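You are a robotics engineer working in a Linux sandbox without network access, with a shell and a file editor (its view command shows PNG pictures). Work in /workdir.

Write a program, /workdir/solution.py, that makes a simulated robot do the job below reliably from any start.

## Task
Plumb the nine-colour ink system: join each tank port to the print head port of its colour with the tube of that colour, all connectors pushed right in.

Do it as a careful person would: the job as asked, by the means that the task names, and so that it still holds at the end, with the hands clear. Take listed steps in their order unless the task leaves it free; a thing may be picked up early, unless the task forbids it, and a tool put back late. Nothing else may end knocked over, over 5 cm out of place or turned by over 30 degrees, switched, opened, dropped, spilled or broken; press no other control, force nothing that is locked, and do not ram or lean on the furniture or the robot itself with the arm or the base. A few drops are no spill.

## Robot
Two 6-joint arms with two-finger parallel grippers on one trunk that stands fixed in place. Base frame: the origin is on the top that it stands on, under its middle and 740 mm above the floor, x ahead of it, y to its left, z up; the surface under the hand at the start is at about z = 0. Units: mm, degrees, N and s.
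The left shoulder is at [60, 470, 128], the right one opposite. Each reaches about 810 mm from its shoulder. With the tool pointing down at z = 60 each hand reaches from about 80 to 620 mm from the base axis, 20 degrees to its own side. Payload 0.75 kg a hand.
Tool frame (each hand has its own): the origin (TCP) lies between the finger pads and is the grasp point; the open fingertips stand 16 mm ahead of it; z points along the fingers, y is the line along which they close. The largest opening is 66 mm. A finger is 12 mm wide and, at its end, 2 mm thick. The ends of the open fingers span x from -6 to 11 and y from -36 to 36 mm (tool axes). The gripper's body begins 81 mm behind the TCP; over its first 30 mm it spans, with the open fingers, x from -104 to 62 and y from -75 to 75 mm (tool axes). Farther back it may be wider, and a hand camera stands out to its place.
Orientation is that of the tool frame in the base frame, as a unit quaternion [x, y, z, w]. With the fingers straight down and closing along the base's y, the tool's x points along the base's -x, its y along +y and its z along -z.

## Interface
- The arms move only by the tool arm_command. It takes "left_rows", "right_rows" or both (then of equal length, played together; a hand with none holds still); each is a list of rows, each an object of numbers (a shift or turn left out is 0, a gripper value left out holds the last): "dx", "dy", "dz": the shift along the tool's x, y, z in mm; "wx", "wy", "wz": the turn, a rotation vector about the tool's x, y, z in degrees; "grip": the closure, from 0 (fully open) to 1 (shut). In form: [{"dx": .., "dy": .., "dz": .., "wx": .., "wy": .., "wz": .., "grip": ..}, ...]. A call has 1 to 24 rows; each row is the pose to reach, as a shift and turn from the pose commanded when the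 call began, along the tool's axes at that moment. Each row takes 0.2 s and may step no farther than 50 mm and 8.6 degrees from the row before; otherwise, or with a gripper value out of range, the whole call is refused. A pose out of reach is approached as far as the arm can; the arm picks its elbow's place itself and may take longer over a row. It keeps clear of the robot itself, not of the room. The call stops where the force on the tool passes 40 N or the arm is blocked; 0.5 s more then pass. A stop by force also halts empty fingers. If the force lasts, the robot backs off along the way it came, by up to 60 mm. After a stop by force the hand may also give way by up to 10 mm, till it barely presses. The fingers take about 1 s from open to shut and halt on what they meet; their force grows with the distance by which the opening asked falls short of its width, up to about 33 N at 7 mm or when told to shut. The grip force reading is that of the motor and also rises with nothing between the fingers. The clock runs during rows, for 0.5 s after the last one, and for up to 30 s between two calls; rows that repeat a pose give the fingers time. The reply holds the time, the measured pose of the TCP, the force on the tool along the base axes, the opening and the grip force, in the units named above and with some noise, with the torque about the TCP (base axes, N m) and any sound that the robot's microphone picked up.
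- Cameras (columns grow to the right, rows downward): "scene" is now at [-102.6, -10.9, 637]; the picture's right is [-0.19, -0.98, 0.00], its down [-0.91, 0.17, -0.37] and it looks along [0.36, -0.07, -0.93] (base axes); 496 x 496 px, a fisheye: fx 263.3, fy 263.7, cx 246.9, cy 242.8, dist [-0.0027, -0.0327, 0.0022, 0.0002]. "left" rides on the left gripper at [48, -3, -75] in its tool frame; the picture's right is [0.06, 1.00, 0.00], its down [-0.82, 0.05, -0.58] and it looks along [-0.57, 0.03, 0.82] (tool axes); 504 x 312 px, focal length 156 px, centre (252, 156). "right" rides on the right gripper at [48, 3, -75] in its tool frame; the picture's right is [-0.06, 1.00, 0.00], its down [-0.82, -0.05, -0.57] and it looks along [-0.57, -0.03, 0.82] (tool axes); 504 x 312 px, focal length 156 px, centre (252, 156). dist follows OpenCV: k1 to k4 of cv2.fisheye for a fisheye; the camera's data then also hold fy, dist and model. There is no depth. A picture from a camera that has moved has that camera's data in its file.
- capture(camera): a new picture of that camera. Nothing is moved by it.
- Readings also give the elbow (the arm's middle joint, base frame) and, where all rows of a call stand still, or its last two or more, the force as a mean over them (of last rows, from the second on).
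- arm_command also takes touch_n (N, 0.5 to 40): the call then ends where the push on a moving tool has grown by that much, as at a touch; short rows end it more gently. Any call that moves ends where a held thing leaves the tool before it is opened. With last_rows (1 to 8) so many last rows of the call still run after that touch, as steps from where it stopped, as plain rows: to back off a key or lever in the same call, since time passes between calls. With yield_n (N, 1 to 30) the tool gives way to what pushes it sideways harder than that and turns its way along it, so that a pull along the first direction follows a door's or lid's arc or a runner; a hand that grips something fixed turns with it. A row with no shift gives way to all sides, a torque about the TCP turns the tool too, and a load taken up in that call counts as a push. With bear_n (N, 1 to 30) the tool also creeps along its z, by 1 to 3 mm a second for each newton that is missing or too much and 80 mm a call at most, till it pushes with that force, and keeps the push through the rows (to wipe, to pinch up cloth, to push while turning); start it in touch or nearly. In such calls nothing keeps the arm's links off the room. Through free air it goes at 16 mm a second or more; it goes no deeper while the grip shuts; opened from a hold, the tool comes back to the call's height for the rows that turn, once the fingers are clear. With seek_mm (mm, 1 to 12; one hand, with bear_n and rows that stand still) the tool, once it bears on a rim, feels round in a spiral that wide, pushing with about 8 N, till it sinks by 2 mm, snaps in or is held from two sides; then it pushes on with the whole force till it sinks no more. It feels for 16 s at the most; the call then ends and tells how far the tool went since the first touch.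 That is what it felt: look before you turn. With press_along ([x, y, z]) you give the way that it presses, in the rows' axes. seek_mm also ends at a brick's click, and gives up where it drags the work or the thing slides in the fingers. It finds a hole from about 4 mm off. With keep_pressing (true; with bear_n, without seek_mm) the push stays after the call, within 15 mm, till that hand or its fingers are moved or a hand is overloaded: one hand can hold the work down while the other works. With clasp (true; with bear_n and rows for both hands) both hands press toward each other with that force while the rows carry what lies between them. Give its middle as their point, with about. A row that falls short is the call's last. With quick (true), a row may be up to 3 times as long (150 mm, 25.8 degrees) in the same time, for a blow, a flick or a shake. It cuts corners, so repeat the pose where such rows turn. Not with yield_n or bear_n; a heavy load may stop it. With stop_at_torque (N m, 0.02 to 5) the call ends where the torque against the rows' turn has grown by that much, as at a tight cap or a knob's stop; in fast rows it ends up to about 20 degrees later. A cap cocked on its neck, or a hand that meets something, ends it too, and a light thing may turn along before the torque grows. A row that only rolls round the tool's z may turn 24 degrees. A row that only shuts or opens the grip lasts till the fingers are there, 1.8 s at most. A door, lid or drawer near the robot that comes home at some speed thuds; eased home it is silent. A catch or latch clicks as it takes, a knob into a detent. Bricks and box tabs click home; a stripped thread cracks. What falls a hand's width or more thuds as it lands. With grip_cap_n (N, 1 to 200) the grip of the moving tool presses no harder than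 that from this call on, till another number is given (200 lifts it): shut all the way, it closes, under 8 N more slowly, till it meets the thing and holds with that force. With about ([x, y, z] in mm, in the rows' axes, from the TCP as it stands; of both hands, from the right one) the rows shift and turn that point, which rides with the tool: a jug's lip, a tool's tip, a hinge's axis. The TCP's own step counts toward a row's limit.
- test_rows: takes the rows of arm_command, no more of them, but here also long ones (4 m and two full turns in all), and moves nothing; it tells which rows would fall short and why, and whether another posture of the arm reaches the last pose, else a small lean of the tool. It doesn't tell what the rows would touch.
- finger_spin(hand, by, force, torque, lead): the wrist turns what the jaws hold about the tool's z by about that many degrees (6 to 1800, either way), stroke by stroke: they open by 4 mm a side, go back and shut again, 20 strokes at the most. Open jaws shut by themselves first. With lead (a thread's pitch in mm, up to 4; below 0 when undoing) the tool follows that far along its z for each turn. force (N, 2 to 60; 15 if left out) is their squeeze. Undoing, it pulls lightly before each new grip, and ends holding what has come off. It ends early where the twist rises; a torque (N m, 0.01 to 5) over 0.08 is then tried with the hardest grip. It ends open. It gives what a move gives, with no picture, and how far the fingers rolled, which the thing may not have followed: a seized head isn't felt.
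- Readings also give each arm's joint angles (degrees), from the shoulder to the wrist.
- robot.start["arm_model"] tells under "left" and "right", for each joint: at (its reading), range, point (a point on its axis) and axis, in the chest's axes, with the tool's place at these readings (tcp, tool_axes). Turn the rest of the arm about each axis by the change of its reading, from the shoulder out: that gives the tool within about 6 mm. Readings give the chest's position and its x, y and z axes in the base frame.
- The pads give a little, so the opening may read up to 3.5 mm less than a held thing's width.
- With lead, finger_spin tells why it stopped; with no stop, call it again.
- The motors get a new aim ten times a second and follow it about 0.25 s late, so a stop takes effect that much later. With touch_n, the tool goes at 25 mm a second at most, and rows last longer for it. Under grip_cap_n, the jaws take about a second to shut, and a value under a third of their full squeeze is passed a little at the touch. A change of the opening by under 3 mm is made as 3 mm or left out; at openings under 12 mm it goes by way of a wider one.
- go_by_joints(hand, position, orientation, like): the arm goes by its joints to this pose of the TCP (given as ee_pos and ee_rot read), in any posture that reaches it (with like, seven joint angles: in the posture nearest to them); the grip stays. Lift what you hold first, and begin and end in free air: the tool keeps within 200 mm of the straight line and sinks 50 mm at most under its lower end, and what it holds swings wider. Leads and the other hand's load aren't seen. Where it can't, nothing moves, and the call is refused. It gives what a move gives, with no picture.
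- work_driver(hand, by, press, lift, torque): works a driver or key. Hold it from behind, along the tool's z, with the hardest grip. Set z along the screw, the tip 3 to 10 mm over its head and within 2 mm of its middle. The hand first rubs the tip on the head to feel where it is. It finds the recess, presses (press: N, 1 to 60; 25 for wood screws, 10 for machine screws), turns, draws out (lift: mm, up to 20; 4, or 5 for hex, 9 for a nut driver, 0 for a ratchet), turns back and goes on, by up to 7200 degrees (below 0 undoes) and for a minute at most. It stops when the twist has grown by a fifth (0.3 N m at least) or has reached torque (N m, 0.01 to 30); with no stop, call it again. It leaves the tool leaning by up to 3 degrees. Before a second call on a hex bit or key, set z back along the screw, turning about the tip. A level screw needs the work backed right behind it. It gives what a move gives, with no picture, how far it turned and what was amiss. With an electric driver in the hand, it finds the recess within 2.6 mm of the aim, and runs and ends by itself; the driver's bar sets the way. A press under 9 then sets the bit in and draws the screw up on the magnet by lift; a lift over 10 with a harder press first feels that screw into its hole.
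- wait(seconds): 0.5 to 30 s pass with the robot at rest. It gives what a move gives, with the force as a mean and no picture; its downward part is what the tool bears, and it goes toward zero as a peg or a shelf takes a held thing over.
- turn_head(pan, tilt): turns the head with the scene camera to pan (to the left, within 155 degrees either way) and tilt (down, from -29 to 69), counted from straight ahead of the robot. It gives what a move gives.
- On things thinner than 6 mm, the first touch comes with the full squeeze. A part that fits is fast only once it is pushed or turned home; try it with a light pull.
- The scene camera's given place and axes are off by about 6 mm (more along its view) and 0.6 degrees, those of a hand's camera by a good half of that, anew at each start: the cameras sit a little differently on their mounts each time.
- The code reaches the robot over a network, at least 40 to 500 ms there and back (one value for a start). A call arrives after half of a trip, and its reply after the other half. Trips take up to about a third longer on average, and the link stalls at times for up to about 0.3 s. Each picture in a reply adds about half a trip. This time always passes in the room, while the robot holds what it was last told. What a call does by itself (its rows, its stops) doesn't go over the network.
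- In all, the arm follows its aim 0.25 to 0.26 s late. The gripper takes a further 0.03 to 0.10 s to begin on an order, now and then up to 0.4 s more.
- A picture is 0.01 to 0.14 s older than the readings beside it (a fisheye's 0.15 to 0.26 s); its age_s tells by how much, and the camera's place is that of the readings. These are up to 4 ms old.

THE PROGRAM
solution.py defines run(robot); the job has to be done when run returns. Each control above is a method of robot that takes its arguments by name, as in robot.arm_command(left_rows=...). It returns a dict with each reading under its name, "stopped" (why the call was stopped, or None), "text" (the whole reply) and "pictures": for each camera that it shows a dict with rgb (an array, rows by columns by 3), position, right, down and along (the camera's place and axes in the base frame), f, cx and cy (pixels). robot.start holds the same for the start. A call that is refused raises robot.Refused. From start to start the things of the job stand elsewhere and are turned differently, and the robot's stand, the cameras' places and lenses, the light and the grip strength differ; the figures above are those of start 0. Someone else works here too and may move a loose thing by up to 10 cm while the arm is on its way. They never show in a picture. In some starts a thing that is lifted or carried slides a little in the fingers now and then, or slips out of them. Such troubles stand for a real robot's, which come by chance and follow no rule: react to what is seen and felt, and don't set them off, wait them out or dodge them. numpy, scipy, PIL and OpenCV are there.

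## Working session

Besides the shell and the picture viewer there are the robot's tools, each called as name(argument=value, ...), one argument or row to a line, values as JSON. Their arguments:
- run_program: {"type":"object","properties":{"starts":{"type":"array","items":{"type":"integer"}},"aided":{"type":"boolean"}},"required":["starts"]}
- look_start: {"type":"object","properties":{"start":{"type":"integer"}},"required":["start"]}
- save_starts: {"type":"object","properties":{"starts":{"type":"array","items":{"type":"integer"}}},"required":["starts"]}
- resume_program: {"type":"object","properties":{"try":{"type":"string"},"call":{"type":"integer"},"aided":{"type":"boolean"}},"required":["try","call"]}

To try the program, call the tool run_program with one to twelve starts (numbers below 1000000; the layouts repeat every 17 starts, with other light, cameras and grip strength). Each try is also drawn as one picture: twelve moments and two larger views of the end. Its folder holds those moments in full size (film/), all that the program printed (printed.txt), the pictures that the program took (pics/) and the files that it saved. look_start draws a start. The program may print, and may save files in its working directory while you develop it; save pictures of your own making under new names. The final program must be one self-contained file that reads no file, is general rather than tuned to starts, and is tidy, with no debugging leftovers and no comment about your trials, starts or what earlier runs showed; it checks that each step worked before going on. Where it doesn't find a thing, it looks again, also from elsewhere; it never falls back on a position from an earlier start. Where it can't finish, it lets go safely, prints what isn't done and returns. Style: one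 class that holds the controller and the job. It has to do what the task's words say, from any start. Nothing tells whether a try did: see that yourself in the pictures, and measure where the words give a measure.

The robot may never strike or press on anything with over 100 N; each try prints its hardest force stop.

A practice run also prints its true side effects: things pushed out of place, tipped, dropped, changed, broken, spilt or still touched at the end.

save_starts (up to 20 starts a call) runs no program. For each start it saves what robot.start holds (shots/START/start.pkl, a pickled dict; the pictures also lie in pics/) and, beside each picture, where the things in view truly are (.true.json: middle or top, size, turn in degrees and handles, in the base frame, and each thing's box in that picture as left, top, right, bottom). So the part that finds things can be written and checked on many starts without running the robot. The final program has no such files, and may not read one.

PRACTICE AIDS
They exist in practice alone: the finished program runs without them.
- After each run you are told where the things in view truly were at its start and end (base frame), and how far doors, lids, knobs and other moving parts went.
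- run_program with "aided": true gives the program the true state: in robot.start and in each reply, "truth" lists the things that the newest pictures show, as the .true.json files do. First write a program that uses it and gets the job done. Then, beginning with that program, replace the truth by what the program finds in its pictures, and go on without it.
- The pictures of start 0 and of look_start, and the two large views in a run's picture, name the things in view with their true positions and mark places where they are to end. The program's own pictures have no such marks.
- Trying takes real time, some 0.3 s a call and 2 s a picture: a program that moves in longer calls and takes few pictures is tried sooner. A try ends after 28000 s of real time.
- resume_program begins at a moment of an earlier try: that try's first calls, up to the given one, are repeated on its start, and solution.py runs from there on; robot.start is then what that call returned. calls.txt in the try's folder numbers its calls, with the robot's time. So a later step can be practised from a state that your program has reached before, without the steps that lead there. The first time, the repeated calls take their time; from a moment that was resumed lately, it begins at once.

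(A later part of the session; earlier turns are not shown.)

run_program(
  starts=[19,29,31,30,22,33,41,42,43,44,45,46],
)

```text
start 19: the program ran to its end; ended at 855 s after 633 calls; force stops 0; side effects: none; picture: runs/028_start19/film.png
truly, at the start (base frame, mm): yellow ink tube middle [158.0, 102.0, 3.0]; yellow tube connector middle [207.0, 391.0, 6.0], turned -10.0 degrees; yellow tube connector middle [110.0, -187.0, 6.0], turned -9.0 degrees; blue ink tube middle [223.0, 199.0, 3.0]; blue tube connector middle [255.0, 478.0, 6.0], turned -18.0 degrees; blue tube connector middle [279.0, -82.0, 6.0], turned 12.0 degrees; orange ink tube middle [250.0, 75.0, 3.0]; orange tube connector middle [277.0, 365.0, 6.0], turned 3.0 degrees; orange tube connector middle [236.0, -215.0, 6.0], turned 1.0 degrees; black ink tube middle [267.0, 206.0, 4.0]; black tube connector middle [217.0, 493.0, 7.0], turned -1.0 degrees; black tube connector middle [298.0, -82.0, 6.0], turned -4.0 degrees; pink ink tube middle [350.0, 187.0, 3.0]; pink tube connector middle [360.0, 480.0, 6.0], turned -2.0 degrees; pink tube connector middle [340.0, -106.0, 6.0], turned -2.0 degrees; green ink tube middle [326.0, 106.0, 3.0]
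truly, at the end (base frame, mm): yellow ink tube middle [352.0, 69.0, 19.0]; yellow tube connector middle [488.0, 219.0, 40.0], turned -89.0 degrees; blue ink tube middle [386.0, 158.0, 20.0]; blue tube connector middle [488.0, 371.0, 40.0], turned -90.0 degrees; orange ink tube middle [393.0, 28.0, 28.0]; orange tube connector middle [488.0, 181.0, 40.0], turned -91.0 degrees; orange tube connector middle [488.0, -200.0, 40.0], turned -91.0 degrees; black ink tube middle [392.0, 213.0, 24.0]; pink ink tube middle [384.0, 54.0, 18.0]; pink tube connector middle [488.0, 257.0, 40.0], turned -89.0 degrees; green ink tube middle [373.0, 46.0, 17.0]; green tube connector middle [488.0, 143.0, 40.0], turned -91.0 degrees; grey ink tube middle [388.0, 193.0, 14.0]; grey tube connector middle [488.0, 409.0, 40.0], turned -90.0 degrees; grey tube connector middle [487.0, 40.0, 40.0], turned 94.0 degrees; red ink tube middle [385.0, 89.0, 15.0]
All nine tubes are plugged in at both ends.

start 29: the program ran to its end; ended at 959 s after 640 calls; force stops 0; side effects: none; picture: runs/028_start29/film.png
truly, at the start (base frame, mm): yellow ink tube middle [188.0, 69.0, 3.0]; yellow tube connector middle [172.0, 361.0, 6.0], turned 6.0 degrees; yellow tube connector middle [230.0, -219.0, 6.0], turned 9.0 degrees; blue ink tube middle [226.0, 181.0, 3.0]; blue tube connector middle [273.0, 467.0, 6.0], turned -12.0 degrees; blue tube connector middle [155.0, -99.0, 6.0], turned -7.0 degrees; orange ink tube middle [261.0, 93.0, 3.0]; orange tube connector middle [256.0, 385.0, 11.0], turned 12.0 degrees; orange tube connector middle [265.0, -200.0, 6.0], turned 1.0 degrees; black ink tube middle [349.0, 24.0, 3.0]; black tube connector middle [308.0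, 314.0, 7.0], turned 4.0 degrees; black tube connector middle [387.0, -267.0, 6.0], turned 8.0 degrees; pink ink tube middle [316.0, 112.0, 3.0]; pink tube connector middle [327.0, 404.0, 6.0], turned 2.0 degrees; pink tube connector middle [309.0, -180.0, 6.0], turned -2.0 degrees; green ink tube middle [411.0, 208.0, 5.0]
truly, at the end (base frame, mm): yellow ink tube middle [355.0, 71.0, 17.0]; yellow tube connector middle [487.0, 219.0, 40.0], turned -90.0 degrees; blue ink tube middle [382.0, 159.0, 21.0]; blue tube connector middle [488.0, 371.0, 40.0], turned -90.0 degrees; orange ink tube middle [398.0, 16.0, 21.0]; orange tube connector middle [488.0, 181.0, 40.0], turned -90.0 degrees; orange tube connector middle [488.0, -200.0, 40.0], turned -85.0 degrees; black ink tube middle [391.0, 222.0, 17.0]; pink ink tube middle [384.0, 44.0, 18.0]; pink tube connector middle [488.0, 257.0, 40.0], turned -90.0 degrees; green ink tube middle [415.0, 77.0, 17.0]; green tube connector middle [488.0, 143.0, 40.0], turned -94.0 degrees; grey ink tube middle [404.0, 176.0, 20.0]; grey tube connector middle [488.0, 409.0, 40.0], turned -89.0 degrees; grey tube connector middle [488.0, 40.0, 40.0], turned 85.0 degrees; red ink tube middle [400.0, 111.0, 13.0]
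All nine tubes are plugged in at both ends.

start 31: the program ran to its end; ended at 878 s after 663 calls; force stops 0; side effects: none; picture: runs/028_start31/film.png
truly, at the start (base frame, mm): yellow ink tube middle [224.0, 32.0, 3.0]; yellow tube connector middle [166.0, 318.0, 7.0], turned 11.0 degrees; yellow tube connector middle [293.0, -252.0, 6.0], turned 12.0 degrees; blue ink tube middle [182.0, 142.0, 3.0]; blue tube connector middle [187.0, 435.0, 6.0], turned 0.0 degrees; blue tube connector middle [178.0, -151.0, 7.0], turned 0.0 degrees; orange ink tube middle [236.0, 121.0, 4.0]; orange tube connector middle [255.0, 410.0, 6.0], turned -1.0 degrees; orange tube connector middle [136.0, -138.0, 7.0], turned -56.0 degrees; black ink tube middle [308.0, 172.0, 3.0]; black tube connector middle [304.0, 465.0, 6.0], turned 1.0 degrees; black tube connector middle [311.0, -121.0, 6.0], turned 1.0 degrees; pink ink tube middle [346.0, 34.0, 3.0]; pink tube connector middle [320.0, 326.0, 6.0], turned 6.0 degrees; pink tube connector middle [384.0, -256.0, 6.0], turned 6.0 degrees; green ink tube middle [376.0, 85.0, 3.0]
truly, at the end (base frame, mm): yellow ink tube middle [358.0, 49.0, 17.0]; yellow tube connector middle [488.0, 219.0, 40.0], turned -90.0 degrees; blue ink tube middle [380.0, 157.0, 23.0]; blue tube connector middle [487.0, 371.0, 40.0], turned -92.0 degrees; orange ink tube middle [374.0, 7.0, 20.0]; orange tube connector middle [488.0, 181.0, 40.0], turned -92.0 degrees; orange tube connector middle [488.0, -200.0, 40.0], turned -90.0 degrees; black ink tube middle [388.0, 225.0, 20.0]; black tube connector middle [488.0, 447.0, 40.0], turned -88.0 degrees; black tube connector middle [488.0, 10.0, 40.0], turned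 91.0 degrees; pink ink tube middle [385.0, 50.0, 16.0]; pink tube connector middle [488.0, 257.0, 40.0], turned -90.0 degrees; green ink tube middle [385.0, 56.0, 15.0]; green tube connector middle [488.0, 143.0, 40.0], turned -88.0 degrees; grey ink tube middle [387.0, 187.0, 18.0]; grey tube connector middle [488.0, 40.0, 40.0], turned 89.0 degrees
All nine tubes are plugged in at both ends.

start 30: the program ran to its end; ended at 1141 s after 841 calls; force stops 0; side effects: none; picture: runs/028_start30/film.png
truly, at the start (base frame, mm): yellow ink tube middle [170.0, 188.0, 3.0]; yellow tube connector middle [177.0, 481.0, 6.0], turned -1.0 degrees; yellow tube connector middle [164.0, -105.0, 6.0], turned -1.0 degrees; blue ink tube middle [220.0, 158.0, 3.0]; blue tube connector middle [214.0, 451.0, 6.0], turned 1.0 degrees; blue tube connector middle [226.0, -135.0, 6.0], turned 1.0 degrees; orange ink tube middle [276.0, 33.0, 3.0]; orange tube connector middle [255.0, 325.0, 6.0], turned 4.0 degrees; orange tube connector middle [300.0, -259.0, 6.0], turned 5.0 degrees; black ink tube middle [299.0, 95.0, 3.0]; black tube connector middle [296.0, 388.0, 6.0], turned 0.0 degrees; black tube connector middle [314.0, -197.0, 6.0], turned 6.0 degrees; pink ink tube middle [350.0, 40.0, 3.0]; pink tube connector middle [334.0, 332.0, 6.0], turned 3.0 degrees; pink tube connector middle [365.0, -253.0, 6.0], turned 5.0 degrees; green ink tube middle [341.0, 216.0, 4.0]
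truly, at the end (base frame, mm): yellow ink tube middle [353.0, 67.0, 17.0]; yellow tube connector middle [488.0, 219.0, 40.0], turned -87.0 degrees; blue ink tube middle [381.0, 160.0, 23.0]; blue tube connector middle [488.0, 371.0, 40.0], turned -89.0 degrees; orange ink tube middle [370.0, -5.0, 16.0]; orange tube connector middle [487.0, 181.0, 40.0], turned -89.0 degrees; black ink tube middle [388.0, 226.0, 21.0]; pink ink tube middle [390.0, 58.0, 15.0]; green ink tube middle [378.0, 51.0, 15.0]; green tube connector middle [488.0, 143.0, 40.0], turned -89.0 degrees; grey ink tube middle [406.0, 175.0, 22.0]; grey tube connector middle [488.0, 409.0, 40.0], turned -89.0 degrees; grey tube connector middle [488.0, 40.0, 40.0], turned 89.0 degrees; red ink tube middle [385.0, 108.0, 14.0]; red tube connector middle [488.0, 295.0, 40.0], turned -88.0 degrees; teal ink tube middle [374.0, 144.0, 14.0]
All nine tubes are plugged in at both ends.

start 22: the program ran to its end; ended at 2079 s after 1392 calls; force stops 1, the hardest at 40 N; side effects: none; picture: runs/028_start22/film.png
truly, at the start (base frame, mm): yellow ink tube middle [227.0, 45.0, 3.0]; yellow tube connector middle [174.0, 332.0, 6.0], turned 8.0 degrees; yellow tube connector middle [273.0, -245.0, 6.0], turned 10.0 degrees; blue ink tube middle [274.0, 197.0, 4.0]; blue tube connector middle [328.0, 484.0, 6.0], turned -9.0 degrees; blue tube connector middle [234.0, -93.0, 7.0], turned -11.0 degrees; orange ink tube middle [205.0, 170.0, 3.0]; orange tube connector middle [228.0, 461.0, 6.0], turned 0.0 degrees; orange tube connector middle [163.0, -119.0, 6.0], turned -7.0 degrees; black ink tube middle [287.0, 135.0, 3.0]; black tube connector middle [284.0, 428.0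, 6.0], turned -4.0 degrees; black tube connector middle [293.0, -158.0, 6.0], turned 1.0 degrees; pink ink tube middle [330.0, 108.0, 3.0]; pink tube connector middle [330.0, 401.0, 6.0], turned 0.0 degrees; pink tube connector middle [330.0, -185.0, 6.0], turned 0.0 degrees; green ink tube middle [360.0, 132.0, 3.0]
truly, at the end (base frame, mm): yellow ink tube middle [366.0, 68.0, 18.0]; yellow tube connector middle [488.0, 219.0, 40.0], turned -89.0 degrees; blue ink tube middle [385.0, 160.0, 20.0]; blue tube connector middle [488.0, 371.0, 40.0], turned -89.0 degrees; orange ink tube middle [384.0, 18.0, 22.0]; orange tube connector middle [488.0, 181.0, 40.0], turned -89.0 degrees; orange tube connector middle [488.0, -200.0, 40.0], turned -91.0 degrees; black ink tube middle [387.0, 224.0, 18.0]; pink ink tube middle [385.0, 46.0, 17.0]; pink tube connector middle [488.0, 257.0, 40.0], turned -87.0 degrees; green ink tube middle [377.0, 25.0, 14.0]; green tube connector middle [488.0, 143.0, 40.0], turned -90.0 degrees; grey ink tube middle [391.0, 188.0, 25.0]; grey tube connector middle [487.0, 408.0, 40.0], turned -88.0 degrees; red ink tube middle [380.0, 100.0, 14.0]; red tube connector middle [487.0, 295.0, 40.0], turned -89.0 degrees
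All nine tubes are plugged in at both ends.

start 33: the program ran to its end; ended at 1010 s after 687 calls; force stops 0; side effects: none; picture: runs/028_start33/film.png
truly, at the start (base frame, mm): yellow ink tube middle [162.0, 188.0, 3.0]; yellow tube connector middle [134.0, -104.0, 6.0], turned -5.0 degrees; blue ink tube middle [232.0, 89.0, 3.0]; blue tube connector middle [235.0, -204.0, 6.0], turned 1.0 degrees; orange ink tube middle [274.0, 193.0, 3.0]; orange tube connector middle [275.0, 486.0, 6.0], turned -2.0 degrees; orange tube connector middle [272.0, -100.0, 6.0], turned 0.0 degrees; black ink tube middle [285.0, 130.0, 3.0]; black tube connector middle [286.0, 423.0, 6.0], turned -2.0 degrees; black tube connector middle [288.0, -163.0, 6.0], turned 1.0 degrees; pink ink tube middle [333.0, 185.0, 3.0]; pink tube connector middle [348.0, 478.0, 6.0], turned -3.0 degrees; pink tube connector middle [318.0, -107.0, 6.0], turned -3.0 degrees; green ink tube middle [394.0, 192.0, 3.0]; green tube connector middle [422.0, 484.0, 6.0], turned -6.0 degrees; green tube connector middle [366.0, -99.0, 6.0], turned -6.0 degrees
truly, at the end (base frame, mm): yellow ink tube middle [353.0, 76.0, 18.0]; yellow tube connector middle [488.0, 219.0, 40.0], turned -90.0 degrees; blue ink tube middle [380.0, 158.0, 23.0]; blue tube connector middle [488.0, 371.0, 40.0], turned -87.0 degrees; orange ink tube middle [371.0, -5.0, 17.0]; orange tube connector middle [488.0, -200.0, 40.0], turned 92.0 degrees; black ink tube middle [387.0, 226.0, 22.0]; pink ink tube middle [384.0, 47.0, 18.0]; green ink tube middle [386.0, 63.0, 19.0]; green tube connector middle [488.0, 143.0, 40.0], turned -89.0 degrees; grey ink tube middle [392.0, 185.0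, 16.0]; grey tube connector middle [488.0, 409.0, 40.0], turned -90.0 degrees; grey tube connector middle [488.0, 40.0, 40.0], turned 91.0 degrees; red ink tube middle [385.0, 88.0, 14.0]; red tube connector middle [488.0, 295.0, 40.0], turned -88.0 degrees; teal ink tube middle [379.0, 155.0, 15.0]
All nine tubes are plugged in at both ends.

start 41: the program ran to its end; ended at 930 s after 727 calls; force stops 0; side effects: none; picture: runs/028_start41/film.png
truly, at the start (base frame, mm): yellow ink tube middle [260.0, 81.0, 3.0]; yellow tube connector middle [215.0, 371.0, 7.0], turned -172.0 degrees; yellow tube connector middle [316.0, -206.0, 7.0], turned 10.0 degrees; blue ink tube middle [188.0, 205.0, 3.0]; blue tube connector middle [214.0, 496.0, 7.0], turned -1.0 degrees; blue tube connector middle [157.0, -87.0, 6.0], turned -6.0 degrees; orange ink tube middle [228.0, 262.0, 3.0]; orange tube connector middle [279.0, 550.0, 6.0], turned -8.0 degrees; orange tube connector middle [175.0, -27.0, 6.0], turned -10.0 degrees; black ink tube middle [265.0, 202.0, 4.0]; black tube connector middle [197.0, 480.0, 7.0], turned 22.0 degrees; black tube connector middle [252.0, -86.0, 7.0], turned -26.0 degrees; pink ink tube middle [321.0, 167.0, 3.0]; pink tube connector middle [316.0, 460.0, 6.0], turned 1.0 degrees; pink tube connector middle [327.0, -126.0, 6.0], turned 1.0 degrees; green ink tube middle [406.0, 93.0, 3.0]
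truly, at the end (base frame, mm): yellow ink tube middle [355.0, 116.0, 16.0]; blue ink tube middle [383.0, 216.0, 21.0]; blue tube connector middle [488.0, 421.0, 40.0], turned -87.0 degrees; orange ink tube middle [370.0, 44.0, 21.0]; orange tube connector middle [488.0, 231.0, 40.0], turned -90.0 degrees; black ink tube middle [389.0, 266.0, 23.0]; black tube connector middle [488.0, 60.0, 40.0], turned -75.0 degrees; pink ink tube middle [383.0, 99.0, 19.0]; pink tube connector middle [488.0, 307.0, 40.0], turned -89.0 degrees; green ink tube middle [379.0, 86.0, 17.0]; green tube connector middle [487.0, 193.0, 40.0], turned -91.0 degrees; grey ink tube middle [385.0, 243.0, 15.0]; grey tube connector middle [487.0, 459.0, 40.0], turned -90.0 degrees; grey tube connector middle [487.0, 90.0, 40.0], turned -88.0 degrees; red ink tube middle [385.0, 160.0, 14.0]; red tube connector middle [488.0, 345.0, 40.0], turned -88.0 degrees
All nine tubes are plugged in at both ends.

start 42: the program ran to its end; ended at 993 s after 618 calls; force stops 0; side effects: none; picture: runs/028_start42/film.png
truly, at the start (base frame, mm): yellow ink tube middle [195.0, 44.0, 3.0]; yellow tube connector middle [163.0, 336.0, 6.0], turned 6.0 degrees; yellow tube connector middle [227.0, -247.0, 6.0], turned 7.0 degrees; blue ink tube middle [233.0, 132.0, 3.0]; blue tube connector middle [232.0, 425.0, 6.0], turned 0.0 degrees; blue tube connector middle [235.0, -161.0, 6.0], turned 0.0 degrees; orange ink tube middle [295.0, 19.0, 3.0]; orange tube connector middle [275.0, 312.0, 6.0], turned 4.0 degrees; orange tube connector middle [317.0, -273.0, 6.0], turned 3.0 degrees; black ink tube middle [282.0, 196.0, 3.0]; black tube connector middle [282.0, 487.0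, 6.0], turned 2.0 degrees; black tube connector middle [221.0, -82.0, 7.0], turned -30.0 degrees; pink ink tube middle [297.0, 75.0, 6.0]; pink tube connector middle [250.0, 352.0, 8.0], turned 20.0 degrees; pink tube connector middle [235.0, -203.0, 7.0], turned -23.0 degrees; green ink tube middle [347.0, 181.0, 3.0]
truly, at the end (base frame, mm): yellow ink tube middle [377.0, 109.0, 22.0]; yellow tube connector middle [488.0, 219.0, 40.0], turned -90.0 degrees; blue ink tube middle [380.0, 155.0, 22.0]; blue tube connector middle [488.0, 371.0, 40.0], turned -88.0 degrees; orange ink tube middle [372.0, 3.0, 16.0]; orange tube connector middle [488.0, -200.0, 40.0], turned 89.0 degrees; black ink tube middle [387.0, 222.0, 21.0]; pink ink tube middle [385.0, 48.0, 17.0]; green ink tube middle [370.0, 38.0, 13.0]; green tube connector middle [487.0, 143.0, 40.0], turned -89.0 degrees; grey ink tube middle [392.0, 188.0, 15.0]; grey tube connector middle [487.0, 409.0, 40.0], turned -89.0 degrees; grey tube connector middle [488.0, 40.0, 40.0], turned 84.0 degrees; red ink tube middle [386.0, 106.0, 15.0]; red tube connector middle [487.0, 295.0, 40.0], turned 88.0 degrees; teal ink tube middle [381.0, 166.0, 14.0]
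All nine tubes are plugged in at both ends.

start 43: the program ran to its end; ended at 900 s after 666 calls; force stops 0; side effects: none; picture: runs/028_start43/film.png
truly, at the start (base frame, mm): yellow ink tube middle [173.0, 125.0, 3.0]; yellow tube connector middle [164.0, -168.0, 6.0], turned 1.0 degrees; blue ink tube middle [204.0, 189.0, 3.0]; blue tube connector middle [209.0, -101.0, 6.0], turned 13.0 degrees; orange ink tube middle [267.0, 97.0, 3.0]; orange tube connector middle [266.0, 390.0, 6.0], turned 0.0 degrees; orange tube connector middle [268.0, -196.0, 6.0], turned 0.0 degrees; black ink tube middle [345.0, 197.0, 3.0]; black tube connector middle [394.0, 486.0, 6.0], turned -10.0 degrees; black tube connector middle [296.0, -92.0, 6.0], turned -8.0 degrees; pink ink tube middle [317.0, 110.0, 3.0]; pink tube connector middle [317.0, 403.0, 6.0], turned 0.0 degrees; pink tube connector middle [315.0, -183.0, 6.0], turned -1.0 degrees; green ink tube middle [356.0, 161.0, 3.0]; green tube connector middle [357.0, 454.0, 6.0], turned 0.0 degrees; green tube connector middle [355.0, -132.0, 6.0], turned 0.0 degrees
truly, at the end (base frame, mm): yellow ink tube middle [353.0, 75.0, 18.0]; yellow tube connector middle [488.0, 219.0, 40.0], turned -90.0 degrees; blue ink tube middle [379.0, 157.0, 23.0]; blue tube connector middle [488.0, 371.0, 40.0], turned -90.0 degrees; orange ink tube middle [372.0, -3.0, 18.0]; orange tube connector middle [488.0, 181.0, 40.0], turned -89.0 degrees; orange tube connector middle [488.0, -200.0, 40.0], turned 92.0 degrees; black ink tube middle [387.0, 219.0, 20.0]; black tube connector middle [488.0, 447.0, 40.0], turned -89.0 degrees; pink ink tube middle [383.0, 50.0, 21.0]; pink tube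 connector middle [488.0, 257.0, 40.0], turned -90.0 degrees; green ink tube middle [382.0, 55.0, 18.0]; green tube connector middle [488.0, 143.0, 40.0], turned -90.0 degrees; grey ink tube middle [379.0, 205.0, 18.0]; grey tube connector middle [488.0, 409.0, 40.0], turned -89.0 degrees; grey tube connector middle [488.0, 40.0, 40.0], turned 91.0 degrees
All nine tubes are plugged in at both ends.

start 44: the program ran to its end; ended at 1028 s after 623 calls; force stops 0; side effects: none; picture: runs/028_start44/film.png
truly, at the start (base frame, mm): yellow ink tube middle [141.0, 191.0, 3.0]; yellow tube connector middle [202.0, 478.0, 6.0], turned -12.0 degrees; yellow tube connector middle [80.0, -95.0, 6.0], turned -12.0 degrees; blue ink tube middle [206.0, 197.0, 3.0]; blue tube connector middle [242.0, 488.0, 6.0], turned -7.0 degrees; blue tube connector middle [169.0, -94.0, 6.0], turned -7.0 degrees; orange ink tube middle [257.0, 75.0, 3.0]; orange tube connector middle [274.0, 367.0, 6.0], turned -3.0 degrees; orange tube connector middle [241.0, -218.0, 6.0], turned -3.0 degrees; black ink tube middle [287.0, 140.0, 3.0]; black tube connector middle [284.0, 433.0, 6.0], turned 0.0 degrees; black tube connector middle [289.0, -153.0, 6.0], turned 0.0 degrees; pink ink tube middle [306.0, 68.0, 4.0]; pink tube connector middle [221.0, 341.0, 10.0], turned 32.0 degrees; pink tube connector middle [323.0, -222.0, 6.0], turned 0.0 degrees; green ink tube middle [360.0, 205.0, 3.0]
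truly, at the end (base frame, mm): yellow ink tube middle [354.0, 76.0, 18.0]; yellow tube connector middle [488.0, 219.0, 40.0], turned -90.0 degrees; blue ink tube middle [380.0, 162.0, 24.0]; blue tube connector middle [488.0, 371.0, 40.0], turned -89.0 degrees; orange ink tube middle [378.0, -2.0, 16.0]; orange tube connector middle [488.0, 181.0, 40.0], turned -89.0 degrees; orange tube connector middle [488.0, -200.0, 40.0], turned 91.0 degrees; black ink tube middle [386.0, 224.0, 22.0]; pink ink tube middle [386.0, 44.0, 21.0]; green ink tube middle [380.0, 57.0, 18.0]; green tube connector middle [488.0, 143.0, 40.0], turned -89.0 degrees; grey ink tube middle [379.0, 198.0, 17.0]; grey tube connector middle [488.0, 409.0, 40.0], turned -90.0 degrees; grey tube connector middle [488.0, 40.0, 40.0], turned 84.0 degrees; red ink tube middle [380.0, 100.0, 15.0]; red tube connector middle [488.0, 295.0, 40.0], turned -91.0 degrees
All nine tubes are plugged in at both ends.

start 45: the program ran to its end; ended at 925 s after 705 calls; force stops 0; side effects: none; picture: runs/028_start45/film.png
truly, at the start (base frame, mm): yellow ink tube middle [195.0, 169.0, 3.0]; yellow tube connector middle [202.0, -122.0, 6.0], turned -2.0 degrees; blue ink tube middle [232.0, 72.0, 3.0]; blue tube connector middle [225.0, 365.0, 7.0], turned 1.0 degrees; blue tube connector middle [235.0, -221.0, 6.0], turned 1.0 degrees; orange ink tube middle [198.0, 155.0, 3.0]; orange tube connector middle [250.0, 443.0, 6.0], turned -10.0 degrees; orange tube connector middle [139.0, -132.0, 6.0], turned -11.0 degrees; black ink tube middle [292.0, 134.0, 3.0]; black tube connector middle [297.0, 427.0, 6.0], turned -1.0 degrees; black tube connector middle [286.0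, -159.0, 6.0], turned -1.0 degrees; pink ink tube middle [321.0, 64.0, 3.0]; pink tube connector middle [331.0, 356.0, 6.0], turned -2.0 degrees; pink tube connector middle [311.0, -229.0, 6.0], turned -2.0 degrees; green ink tube middle [358.0, 179.0, 3.0]; green tube connector middle [352.0, 472.0, 6.0], turned 1.0 degrees
truly, at the end (base frame, mm): yellow ink tube middle [353.0, 67.0, 18.0]; yellow tube connector middle [488.0, 219.0, 40.0], turned -88.0 degrees; blue ink tube middle [381.0, 157.0, 23.0]; blue tube connector middle [488.0, 371.0, 40.0], turned -88.0 degrees; orange ink tube middle [371.0, 2.0, 18.0]; orange tube connector middle [488.0, 181.0, 40.0], turned -89.0 degrees; orange tube connector middle [488.0, -200.0, 40.0], turned 95.0 degrees; black ink tube middle [387.0, 224.0, 21.0]; pink ink tube middle [384.0, 55.0, 19.0]; green ink tube middle [370.0, 31.0, 14.0]; green tube connector middle [488.0, 143.0, 40.0], turned -88.0 degrees; grey ink tube middle [387.0, 189.0, 17.0]; grey tube connector middle [488.0, 409.0, 40.0], turned -89.0 degrees; grey tube connector middle [488.0, 40.0, 40.0], turned 88.0 degrees; red ink tube middle [381.0, 103.0, 15.0]; red tube connector middle [487.0, 295.0, 40.0], turned -88.0 degrees
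All nine tubes are plugged in at both ends.

start 46: the program ran to its end; ended at 1255 s after 774 calls; force stops 0; side effects: none; picture: runs/028_start46/film.png
truly, at the start (base frame, mm): yellow ink tube middle [188.0, 69.0, 3.0]; yellow tube connector middle [172.0, 361.0, 6.0], turned 6.0 degrees; yellow tube connector middle [230.0, -219.0, 6.0], turned 9.0 degrees; blue ink tube middle [226.0, 181.0, 3.0]; blue tube connector middle [273.0, 467.0, 6.0], turned -12.0 degrees; blue tube connector middle [155.0, -99.0, 6.0], turned -7.0 degrees; orange ink tube middle [261.0, 93.0, 3.0]; orange tube connector middle [256.0, 385.0, 11.0], turned 12.0 degrees; orange tube connector middle [265.0, -200.0, 6.0], turned 1.0 degrees; black ink tube middle [349.0, 24.0, 3.0]; black tube connector middle [308.0, 314.0, 7.0], turned 4.0 degrees; black tube connector middle [387.0, -267.0, 6.0], turned 8.0 degrees; pink ink tube middle [316.0, 112.0, 3.0]; pink tube connector middle [327.0, 404.0, 6.0], turned 2.0 degrees; pink tube connector middle [309.0, -180.0, 6.0], turned -2.0 degrees; green ink tube middle [411.0, 208.0, 5.0]
truly, at the end (base frame, mm): yellow ink tube middle [354.0, 56.0, 17.0]; yellow tube connector middle [487.0, 219.0, 40.0], turned -88.0 degrees; blue ink tube middle [381.0, 161.0, 23.0]; blue tube connector middle [488.0, 371.0, 40.0], turned -88.0 degrees; orange ink tube middle [389.0, 23.0, 21.0]; orange tube connector middle [488.0, 181.0, 40.0], turned -88.0 degrees; black ink tube middle [392.0, 218.0, 20.0]; pink ink tube middle [387.0, 53.0, 18.0]; green ink tube middle [382.0, 50.0, 15.0]; green tube connector middle [488.0, 143.0, 40.0], turned -91.0 degrees; grey ink tube middle [391.0, 184.0, 16.0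]; grey tube connector middle [487.0, 409.0, 40.0], turned -88.0 degrees; grey tube connector middle [488.0, 40.0, 40.0], turned 92.0 degrees; red ink tube middle [402.0, 111.0, 14.0]; red tube connector middle [488.0, 295.0, 40.0], turned -90.0 degrees; teal ink tube middle [376.0, 141.0, 18.0]
All nine tubes are plugged in at both ends.
```

```bash
cd /workdir/dev; python3 s.py '028_start*' | cut -c1-600
```

```text
   pre 22 row [(4.43, '123456780'), (4.9, '012345678'), (4.61, '801234567')]
   pre 47 row [(4.46, '032648571'), (4.88, '103264857'), (4.56, '710326485')]
   pre 67 plan 2.56 0.23
## 028_start19 done 18 clean 17 snap depth 
400 L grey @406(1.47 400 421 82) PITCH-9 t2.2 h(-6.8 0.2 1.1) felt-2.5 h(-7.7 0.4 2.6) tap0.7 p11:3.5 h(-1.7 0.1 -9.1) felt5.9 !455 its connector sits badly in the fingers! @465(1.40 353 450 104) t1.8 h(-2.6 0. -0.1) tap0.9 p11:5.1 SNAP19:11.5
   pre 22 row [(4.47, '123456780'), (4.92, '012345678'), (4.6, '801234567')]
   pre 47 row [(4.23, '032648571'), (4.65, '103264857'), (4.33, '710326485')]
   pre 59 plan 1.45 0.08
## 028_start22 done 18 clean 14 snap depth 
281 R grey @287(1.28 364 -247 -93) t-0.1 h(-2.8 -0.2 -0.9) tap-0.5 p11:3.6 h(-7.3 5. 0.7) felt-5.4 h(-5.2 0.4 10.) tap1.3 p11:7.3 <326 stopped in row 4 (right hand): the force on the tool passed its limit > h(-3.7 0.2 2.2) tap1.6 p11:19. h(-6.9 -0.2 -4.7) tap2. p11:17. !348 its pin does not go into the port! @360(0.83 324 -251 -45) PITCH-7 t0.1 h(1.3 0.1 -2.9) felt-1.7 h(0.8 0.1 -1.6) tap1. p11:3.2 h(4.5 -0. -3.) felt-7.8 !401 its connector sits badly in the fingers! @411(0.80 363 -244 -65) PITCH-30 t-0.3 h(0.3 -0.2 -1.3) felt-12.4 !424 its connector sits badly in the fingers! 432:reseat grey 
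435 R grey @441(0.64 325 -247 -65) PITCH-30 t-0.4 h(0.8 -0. -1.1) felt-9.7 !455 its connector sits badly in the fingers! @465(0.71 362 -248 -64) t-0.1 h(6.9 -0. -2.4) felt-2.7 h(7.5 0.1 -0.8) tap1.2 p11:1.7 h(3.2 0.3 -1.) felt-2.5 h(6.3 0.1 -1.) tap1.3 p11:4.4 h(-0.1 0.1 -2.8) tap2.2 p11:14.8 h(-2.7 -0.2 -5.5) tap1.5 p11:16.9 !539 its pin does not go into the port! @553(0.20 331 -249 -87) @561(0.32 332 -248 -88) @569(0.19 330 -244 -91) look(0.02 332 -246 -93) 577:shift 42 [332.7 -202.6 -55.8] [0, 0] -0.2 [300. -260.] 579:tube [328.2 -205.7 -40.8] 0.52 t0.1 w2.6 look(0.42 307 -257 -72) look(-0.
645 R black @651(1.26 208 -154 -116) g[0,-12,0] st(1.0 -8) d-8:1.9 t1.9/2.2 h(-3.8 -0.2 -3.5) tap-1.7 p11:1.5 h(-7.1 0.3 1.8) felt-0.8 h(-4.1 -0.1 -4.1) nohole tap1.9 p11:4.3 h(-4.5 -0.1 -0.4) tap1.8 p11:3.7 h(-7.1 -0.1 0.4) !707 its connector sits badly in the fingers! @717(1.34 282 -173 -70) t0.1 h(-2.7 0.2 0.7) tap0.1 p11:3.6 h(-2.8 0.2 1.1) felt-1.1 h(-3.6 0.3 2.3) tap0.6 p11:3.2 p27:5.9 h(-1.1 0.4 1.8) tap3.2 p11:6.2 p27:12.4 h(0.9 0.3 1.2) nohole tap1.3 p11:19.9 !788 its pin does not go into the port! @798(1.52 323 -171 -64) PITCH+23 t0.5 h(-3. -0.1 -0.6) felt-2.5 h(-4.1 0.2 0.9) tap0.8 
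944 L orange @953(1.43 231 459 89) g[0,6,0] t2.3/2.7 h(1. 0.4 1.3) tap1.1 p11:1.6 h(1.1 0.4 1.2) felt-5.1 h(-0.6 0.4 6.1) tap2.3 p11:4.7 h(0.5 0.4 2.9) tap1.6 p11:6.2 p27:7.9 h(-3.2 0.3 5.5) tap1.3 p11:5. p27:5.5 !1024 its pin does not go into the port! @1034(1.42 336 459 71) t2.4 h(1. 0.2 0.3) tap1.9 p11:6.8 SNAP19:12.1
1057 R orange @1063(0.98 193 -154 -130) g[0,-24,0] st(1.0 -8) d-8:-0.2 t-0.2/0.5 h(2.5 0.1 -0.8) tap0.2 p11:3.2 h(0.2 -0. -1.4) felt-3.7 h(-0.9 0.3 0.7) tap0.5 p11:4.1 SNAP27:16.4
1141 L grey 1145:covered 1149:shift 42 [385. 198.2 76.5] [0, 0] 2.3 [280. 280.] 1151:tube [382. 198.9 70.5] 0.14 !1151 its tube is not where it was! 1158:covered 1162:shift 106 [371.9 133.8 77.4] [0, 0] 0.7 [280. 280.] 1164:tube [371.9 133.8 80.4] 0.68 t2.0 w2.0 @1176(1.46 233 308 89) t1.9 h(2.1 0.3 1.5) tap1.4 p11:6.6 SNAP15:10.5
1196 R grey 1202:covered @1214(0.71 347 -123 -98) PITCH-31 st(1.0 -8) d-8:3.1 t3.6/3.2 h(-5.4 -0.2 -10.2) felt-6.8 !1233 its connector sits badly in the fingers! @1243(0.68 277 -101 -80) PITCH-18 t1.7 h(-4.3 -0.1 -0.5) felt-2.7 h(-5.4 0.2 1.) tap-0.4 p11:2.7 h(-3.4 -0.1 -3.1) felt4.0 h(-0.5 0.5 7.) tap0.8 p11:3.4 p27:6.1 h(1. 0.3 -1.8) tap2.6 p11:8.3 p27:15.8 h(-0.1 4.8 0.1) !1322 its connector sits badly in the fingers! @1332(1.45 287 -112 -83) PITCH+18 t0.3 h(2.1 0.8 9.8) !1355 a pose is out of reach! 1363:reseat grey 0.0
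   pre 22 row [(4.37, '123456780'), (4.86, '012345678'), (4.57, '801234567')]
   pre 47 row [(4.46, '032648571'), (4.95, '103264857'), (4.56, '710326485')]
   pre 57 plan 3.03 0.17
## 028_start29 done 18 clean 15 snap depth 
57 L teal @63(1.51 441 419 89) g[0,-18,0] st(1.2 0) t3.3 w12.8 h(-0.8 0.1 -0.5) h(-1. 0.1 -0.2) felt-0.5 h(-1.1 0.1 0.1) tap1.8 p11:5.4 SNAP23:12.1
220 R black @226(1.38 381 -268 -83) t1.2 h(-0. 0.3 1.7) tap0.8 p11:4.9 h(-0.1 0.3 1.9) felt-0.4 h(-0.3 0.3 2.2) tap0.8 p11:6.1 SNAP19:9.9
272 R green @278(1.40 369 -73 -93) st(1.0 -8) d-8:1.0 t1.0/1.3 h(-2.4 4.9 1.8) nohole felt-3.9 h(-3.7 4.8 5.2) !300 its connector sits badly in the fingers! @310(1.44 360 -153 -69) t1.0 h(0.6 0.1 0.5) tap0.7 p11:3. SNAP23:11.
   pre 22 row [(4.47, '123456780'), (4.94, '012345678'), (4.73, '801234567')]
   pre 47 row [(4.18, '032648571'), (4.59, '103264857'), (4.36, '710326485')]
   pre 99 plan 2.63 0.14
## 028_start30 done 18 clean 16 snap depth 
235 R green 239:covered 243:shift 58 [416.6 -61.6 -68.1] [0, 0] -0.1 [400. -140.] 245:tube [416.6 -61.6 -68.1] 0.66 t1.2 w2.6 @257(1.28 431 -120 -34) PITCH-18 t2.2 h(-1.9 0.3 0.6) felt-1.4 h(-2.7 0.3 0.7) tap0.9 p11:4.6 SNAP19:10.3
345 R grey @351(1.28 383 -198 -92) PITCH-11 t2.2 h(-6.5 0.1 -0.2) felt-3.6 h(-0.5 0.1 -0.9) tap1.5 p11:6.4 h(-0.4 0.4 0.5) felt7.8 !399 its connector sits badly in the fingers! @409(1.39 362 -246 -69) t1.4 h(0.3 -0.1 -3.4) tap1.3 p11:6.6 SNAP15:11.5
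430 L grey 434:covered look(0.53 245 550 -123) look(0.13 262 254 -77) look(-0.27 527 587 171) look(-0.28 200 469 -9) look(-0.14 96 372 -41) look(0.37 376 291 92) look(0.41 271 124 -90) 462:shift 98 [382. 181.8 93.9] [0, 0] 0.3 [340. 340.] 464:tube [382. 181.8 93.9] 0.59 t0.3 w2.3 @478(1.41 405 266 -15) PITCH+10 st(2.9 0) t2.3 h(-7.2 0.1 -6.2) felt-12.0 !491 its connector sits badly in the fingers! @502(0.22 354 410 137) 510:shift 42 [393.5 385. 133.] [180, 0] -0.4 [340. 360.] 512:tube [392.1 383.6 136.] 0.70 t-0.1 w0.0 !517 the fingers missed its tube! @529(0.65 353 412 141) st(1.1 8) d8:0.2 t
   pre 22 row [(4.33, '123456780'), (4.68, '012345678'), (4.38, '801234567')]
   pre 47 row [(4.28, '032648571'), (4.68, '103264857'), (4.3, '710326485')]
   pre 81 plan 2.05 0.18
## 028_start31 done 18 clean 15 snap depth 
81 L teal @87(1.48 458 414 87) g[-8,-24,0] t-0.4/1.1 h(-2.9 0.1 -0.2) tap0.9 p11:4.2 h(-5.8 0.4 2.1) felt-1.4 h(-6.9 -0. -1.) tap0.2 p11:3.4 SNAP23:10.1
355 L green @361(1.37 338 365 90) t-0.3 h(-2.6 -0.1 -0.4) tap1.1 p11:1.1 h(-3.1 -0. 0.) felt0.7 h(-2.8 -0. -0.5) tap1.4 p11:3.9 SNAP19:11.5
550 R orange 559:shift 58 [185.5 -93.3 -148.2] [180, 0] 0.1 [280. -140.] 561:tube [186. -94.2 -148.2] 0.73 t-0.2 w1.8 @574(1.46 282 -158 -69) t1.2 h(1. 0.2 0.5) tap1.7 p11:6.3 SNAP19:13.1
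   pre 22 row [(4.63, '123456780'), (5.13, '012345678'), (4.8, '801234567')]
   pre 47 row [(4.68, '032648571'), (5.11, '103264857'), (4.84, '710326485')]
   pre 86 plan 2.31 0.30
## 028_start33 done 18 clean 16 snap depth 
86 L red @92(1.52 459 506 90) g[0,-24,0] t0.5/1.2 <99 stopped in row 15 (left hand): the arm was blocked; the commanded pose> !99 the hand met something on its way! @110(1.41 396 452 74) PITCH-12 t0.2 h(-0.7 0.3 1.3) felt0.3 h(-0.6 0.3 1.2) tap1.4 p11:5.6 SNAP19:11.
201 R red 209:shift 42 [480.7 -107.1 -63.7] [0, 15] -0.2 [360. -160.] 211:tube [480.3 -107.4 -66.7] 0.78 t0.9 w2.8 @223(1.48 360 -166 -75) t0.7 h(-1.7 0.1 0.1) tap1. p11:5.6 SNAP19:11.4
   pre 22 row [(4.69, '123456780'), (5.1, '012345678'), (4.71, '801234567')]
   pre 47 row [(4.37, '032648571'), (4.78, '103264857'), (4.47, '710326485')]
   pre 78 plan 2.18 0.13
## 028_start41 done 18 clean 16 snap depth 
379 L blue @398(1.44 205 496 89) g[0,18,0] t-0.6/0.0 h(-0. -0. -0.7) tap-0.5 p11:2.9 h(-2.2 0.2 0.8) felt-1.0 h(-2.8 0.3 1.4) tap1. p11:5.2 SNAP19:10.4
520 L black look(0.36 325 592 174) look(0.19 408 593 5) 576:shift 42 [188.8 402.9 118.3] [0, 0] -0.2 [300. 460.] 578:tube [187.9 402.4 121.3] 0.72 t-0.4 w2.0 @591(1.41 275 513 93) st(1.0 -8) d-8:-0.4 t-0.4/-0.0 h(1.3 0.2 0.2) tap0. p11:0.5 h(1.2 0.2 0.7) felt-0.5 h(1. 0.2 1.1) tap1.6 p11:3.8 SNAP19:11.4
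   pre 22 row [(4.41, '123456780'), (4.9, '012345678'), (4.59, '801234567')]
   pre 55 row [(4.37, '032648571'), (4.66, '103264857'), (4.45, '710326485')]
   pre 69 plan 2.12 0.18
## 028_start42 done 18 clean 16 snap depth 
315 L pink @322(1.40 256 358 106) PITCH-7 t3.4 h(-0.1 0.1 0.1) felt0.9 h(0.1 0.1 -0.3) tap1.5 p11:6.8 SNAP15:11.4
531 R black look(-0.92 322 -31 -142) look(-0.70 304 -21 -151) @541(1.49 314 -44 -105) t3.0 h(-0. 0.2 -0.1) nohole tap2.3 p11:2.1 h(0. 0.1 -0.1) nohole felt2.5 h(0.8 0. -1.6) nohole tap1. p11:6.1 SNAP19:11.9
   pre 22 row [(4.64, '123456780'), (5.14, '012345678'), (4.84, '801234567')]
   pre 47 row [(4.29, '032648571'), (4.67, '103264857'), (4.36, '710326485')]
   pre 92 plan 2.10 0.15
## 028_start43 done 18 clean 17 snap depth 
119 R red @125(1.51 417 -125 -100) g[0,12,0] st(3.5 0) 129:shift 42 [427. -80.9 -106.5] [180, 0] 0.0 [380. -80.] 131:tube [427. -80.9 -103.5] 0.77 t1.9 w2.0 @143(1.49 356 -103 -121) t2.0 h(-2.7 0.2 0.3) tap1.1 p11:5.7 SNAP19:11.5
   pre 22 row [(4.56, '123456780'), (5.05, '012345678'), (4.67, '801234567')]
   pre 47 row [(4.4, '032648571'), (4.81, '103264857'), (4.5, '710326485')]
   pre 73 plan 1.47 0.07
## 028_start44 done 18 clean 16 snap depth 
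264 R green @270(1.52 332 -73 -89) st(1.0 8) d8:1.6 t1.6/6.0 h(-1.1 -0.2 -2.8) tap-3.8 p11:-3.4 h(-1.3 -0.2 -2.5) felt-3.5 h(-2.5 0. -0.) tap0.4 p11:5.6 SNAP15:9.7
457 L pink @464(1.41 231 332 138) PITCH-7 t0.6 h(-5.6 0.3 1.2) felt-2.6 h(-6.9 0.4 3.) tap0.9 p11:4.8 SNAP19:10.4
   pre 22 row [(4.36, '123456780'), (4.83, '012345678'), (4.51, '801234567')]
   pre 47 row [(4.62, '032648571'), (5.05, '103264857'), (4.65, '710326485')]
   pre 89 plan 1.68 0.16
## 028_start45 done 18 clean 15 snap depth 
281 L pink @287(1.45 328 355 86) t1.7 h(-1.8 0.4 4.3) felt0.2 h(-1.4 0.4 1.1) tap0.4 p11:0.5 h(-1.9 0.5 3.7) felt-0.0 h(-2.4 0.4 3.) tap1.1 p11:4.4 p27:7.2 SNAP31:12.4
350 L grey @356(1.44 379 415 93) PITCH-11 t1.8 h(-0. -0.1 -3.4) felt4.7 h(-5. -0.2 -1.6) !383 its connector sits badly in the fingers! @393(1.48 336 427 82) t1.8 h(-2.4 0.1 0.6) tap1.3 p11:5.7 SNAP19:11.8
441 R black @447(1.14 291 -159 -90) t-0.5 h(0.7 -0.1 -0.2) tap-0.5 p11:3.8 h(0.7 0.4 4.9) felt-0.9 h(0.2 0.5 6.2) nohole tap0.2 p11:5.2 SNAP19:10.4
   pre 22 row [(4.8, '123456780'), (5.29, '012345678'), (4.91, '801234567')]
   pre 47 row [(4.51, '032648571'), (4.98, '103264857'), (4.61, '710326485')]
   pre 57 plan 3.01 0.17
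## 028_start46 done 18 clean 16 snap depth 
168 L green @174(1.49 467 486 98) g[-16,-24,0] 178:shift 98 [458.9 393.2 49.6] [0, -15] 0.2 [400. 460.] 180:tube [459.7 392.6 49.6] 0.69 t1.0 w2.4 @192(1.46 356 467 110) t1.3 h(0.2 -0.1 -0.2) tap1.8 p11:6.7 SNAP19:12.3
323 L grey @329(1.34 384 423 92) PITCH-18 t1.1 h(-8.3 0.1 1.5) felt-4.8 h(-3.7 -0. -6.9) tap2.5 p11:6.9 h(-12.8 0.2 6.3) nohole felt-0.4 h(5.8 0. -1.9) tap3.6 p11:16.7 h(1.5 1. 3.7) tap2.5 p11:15.2 h(1.7 0.6 5.1) tap2.3 p11:15.4 !400 its pin does not go into the port! @410(1.52 360 468 72) t1.2 h(-8.3 7.4 0.5) felt-5.9 !427 its connector sits badly in the fingers! @437(1.36 318 462 76) PITCH-8 t1.6 h(-1.3 0.1 -7.6) felt-10.9 !450 its connector sits badly in the fingers! 458:reseat grey 0.0
461 L grey @467(1.40 355 461 76) t1.1 h(-2.5 0.3 8.4) felt0.7 h(2.6 0.2 -1.4) tap1.9 p11:5.9 h(-2.8 0.3 9.1) felt0.3 h(1.9 0.4 -0.1) tap2.1 p11:5.3 p27:6.4 h(-5.4 0.4 8.9) tap1.1 p11:4.8 SNAP23:9.7
```

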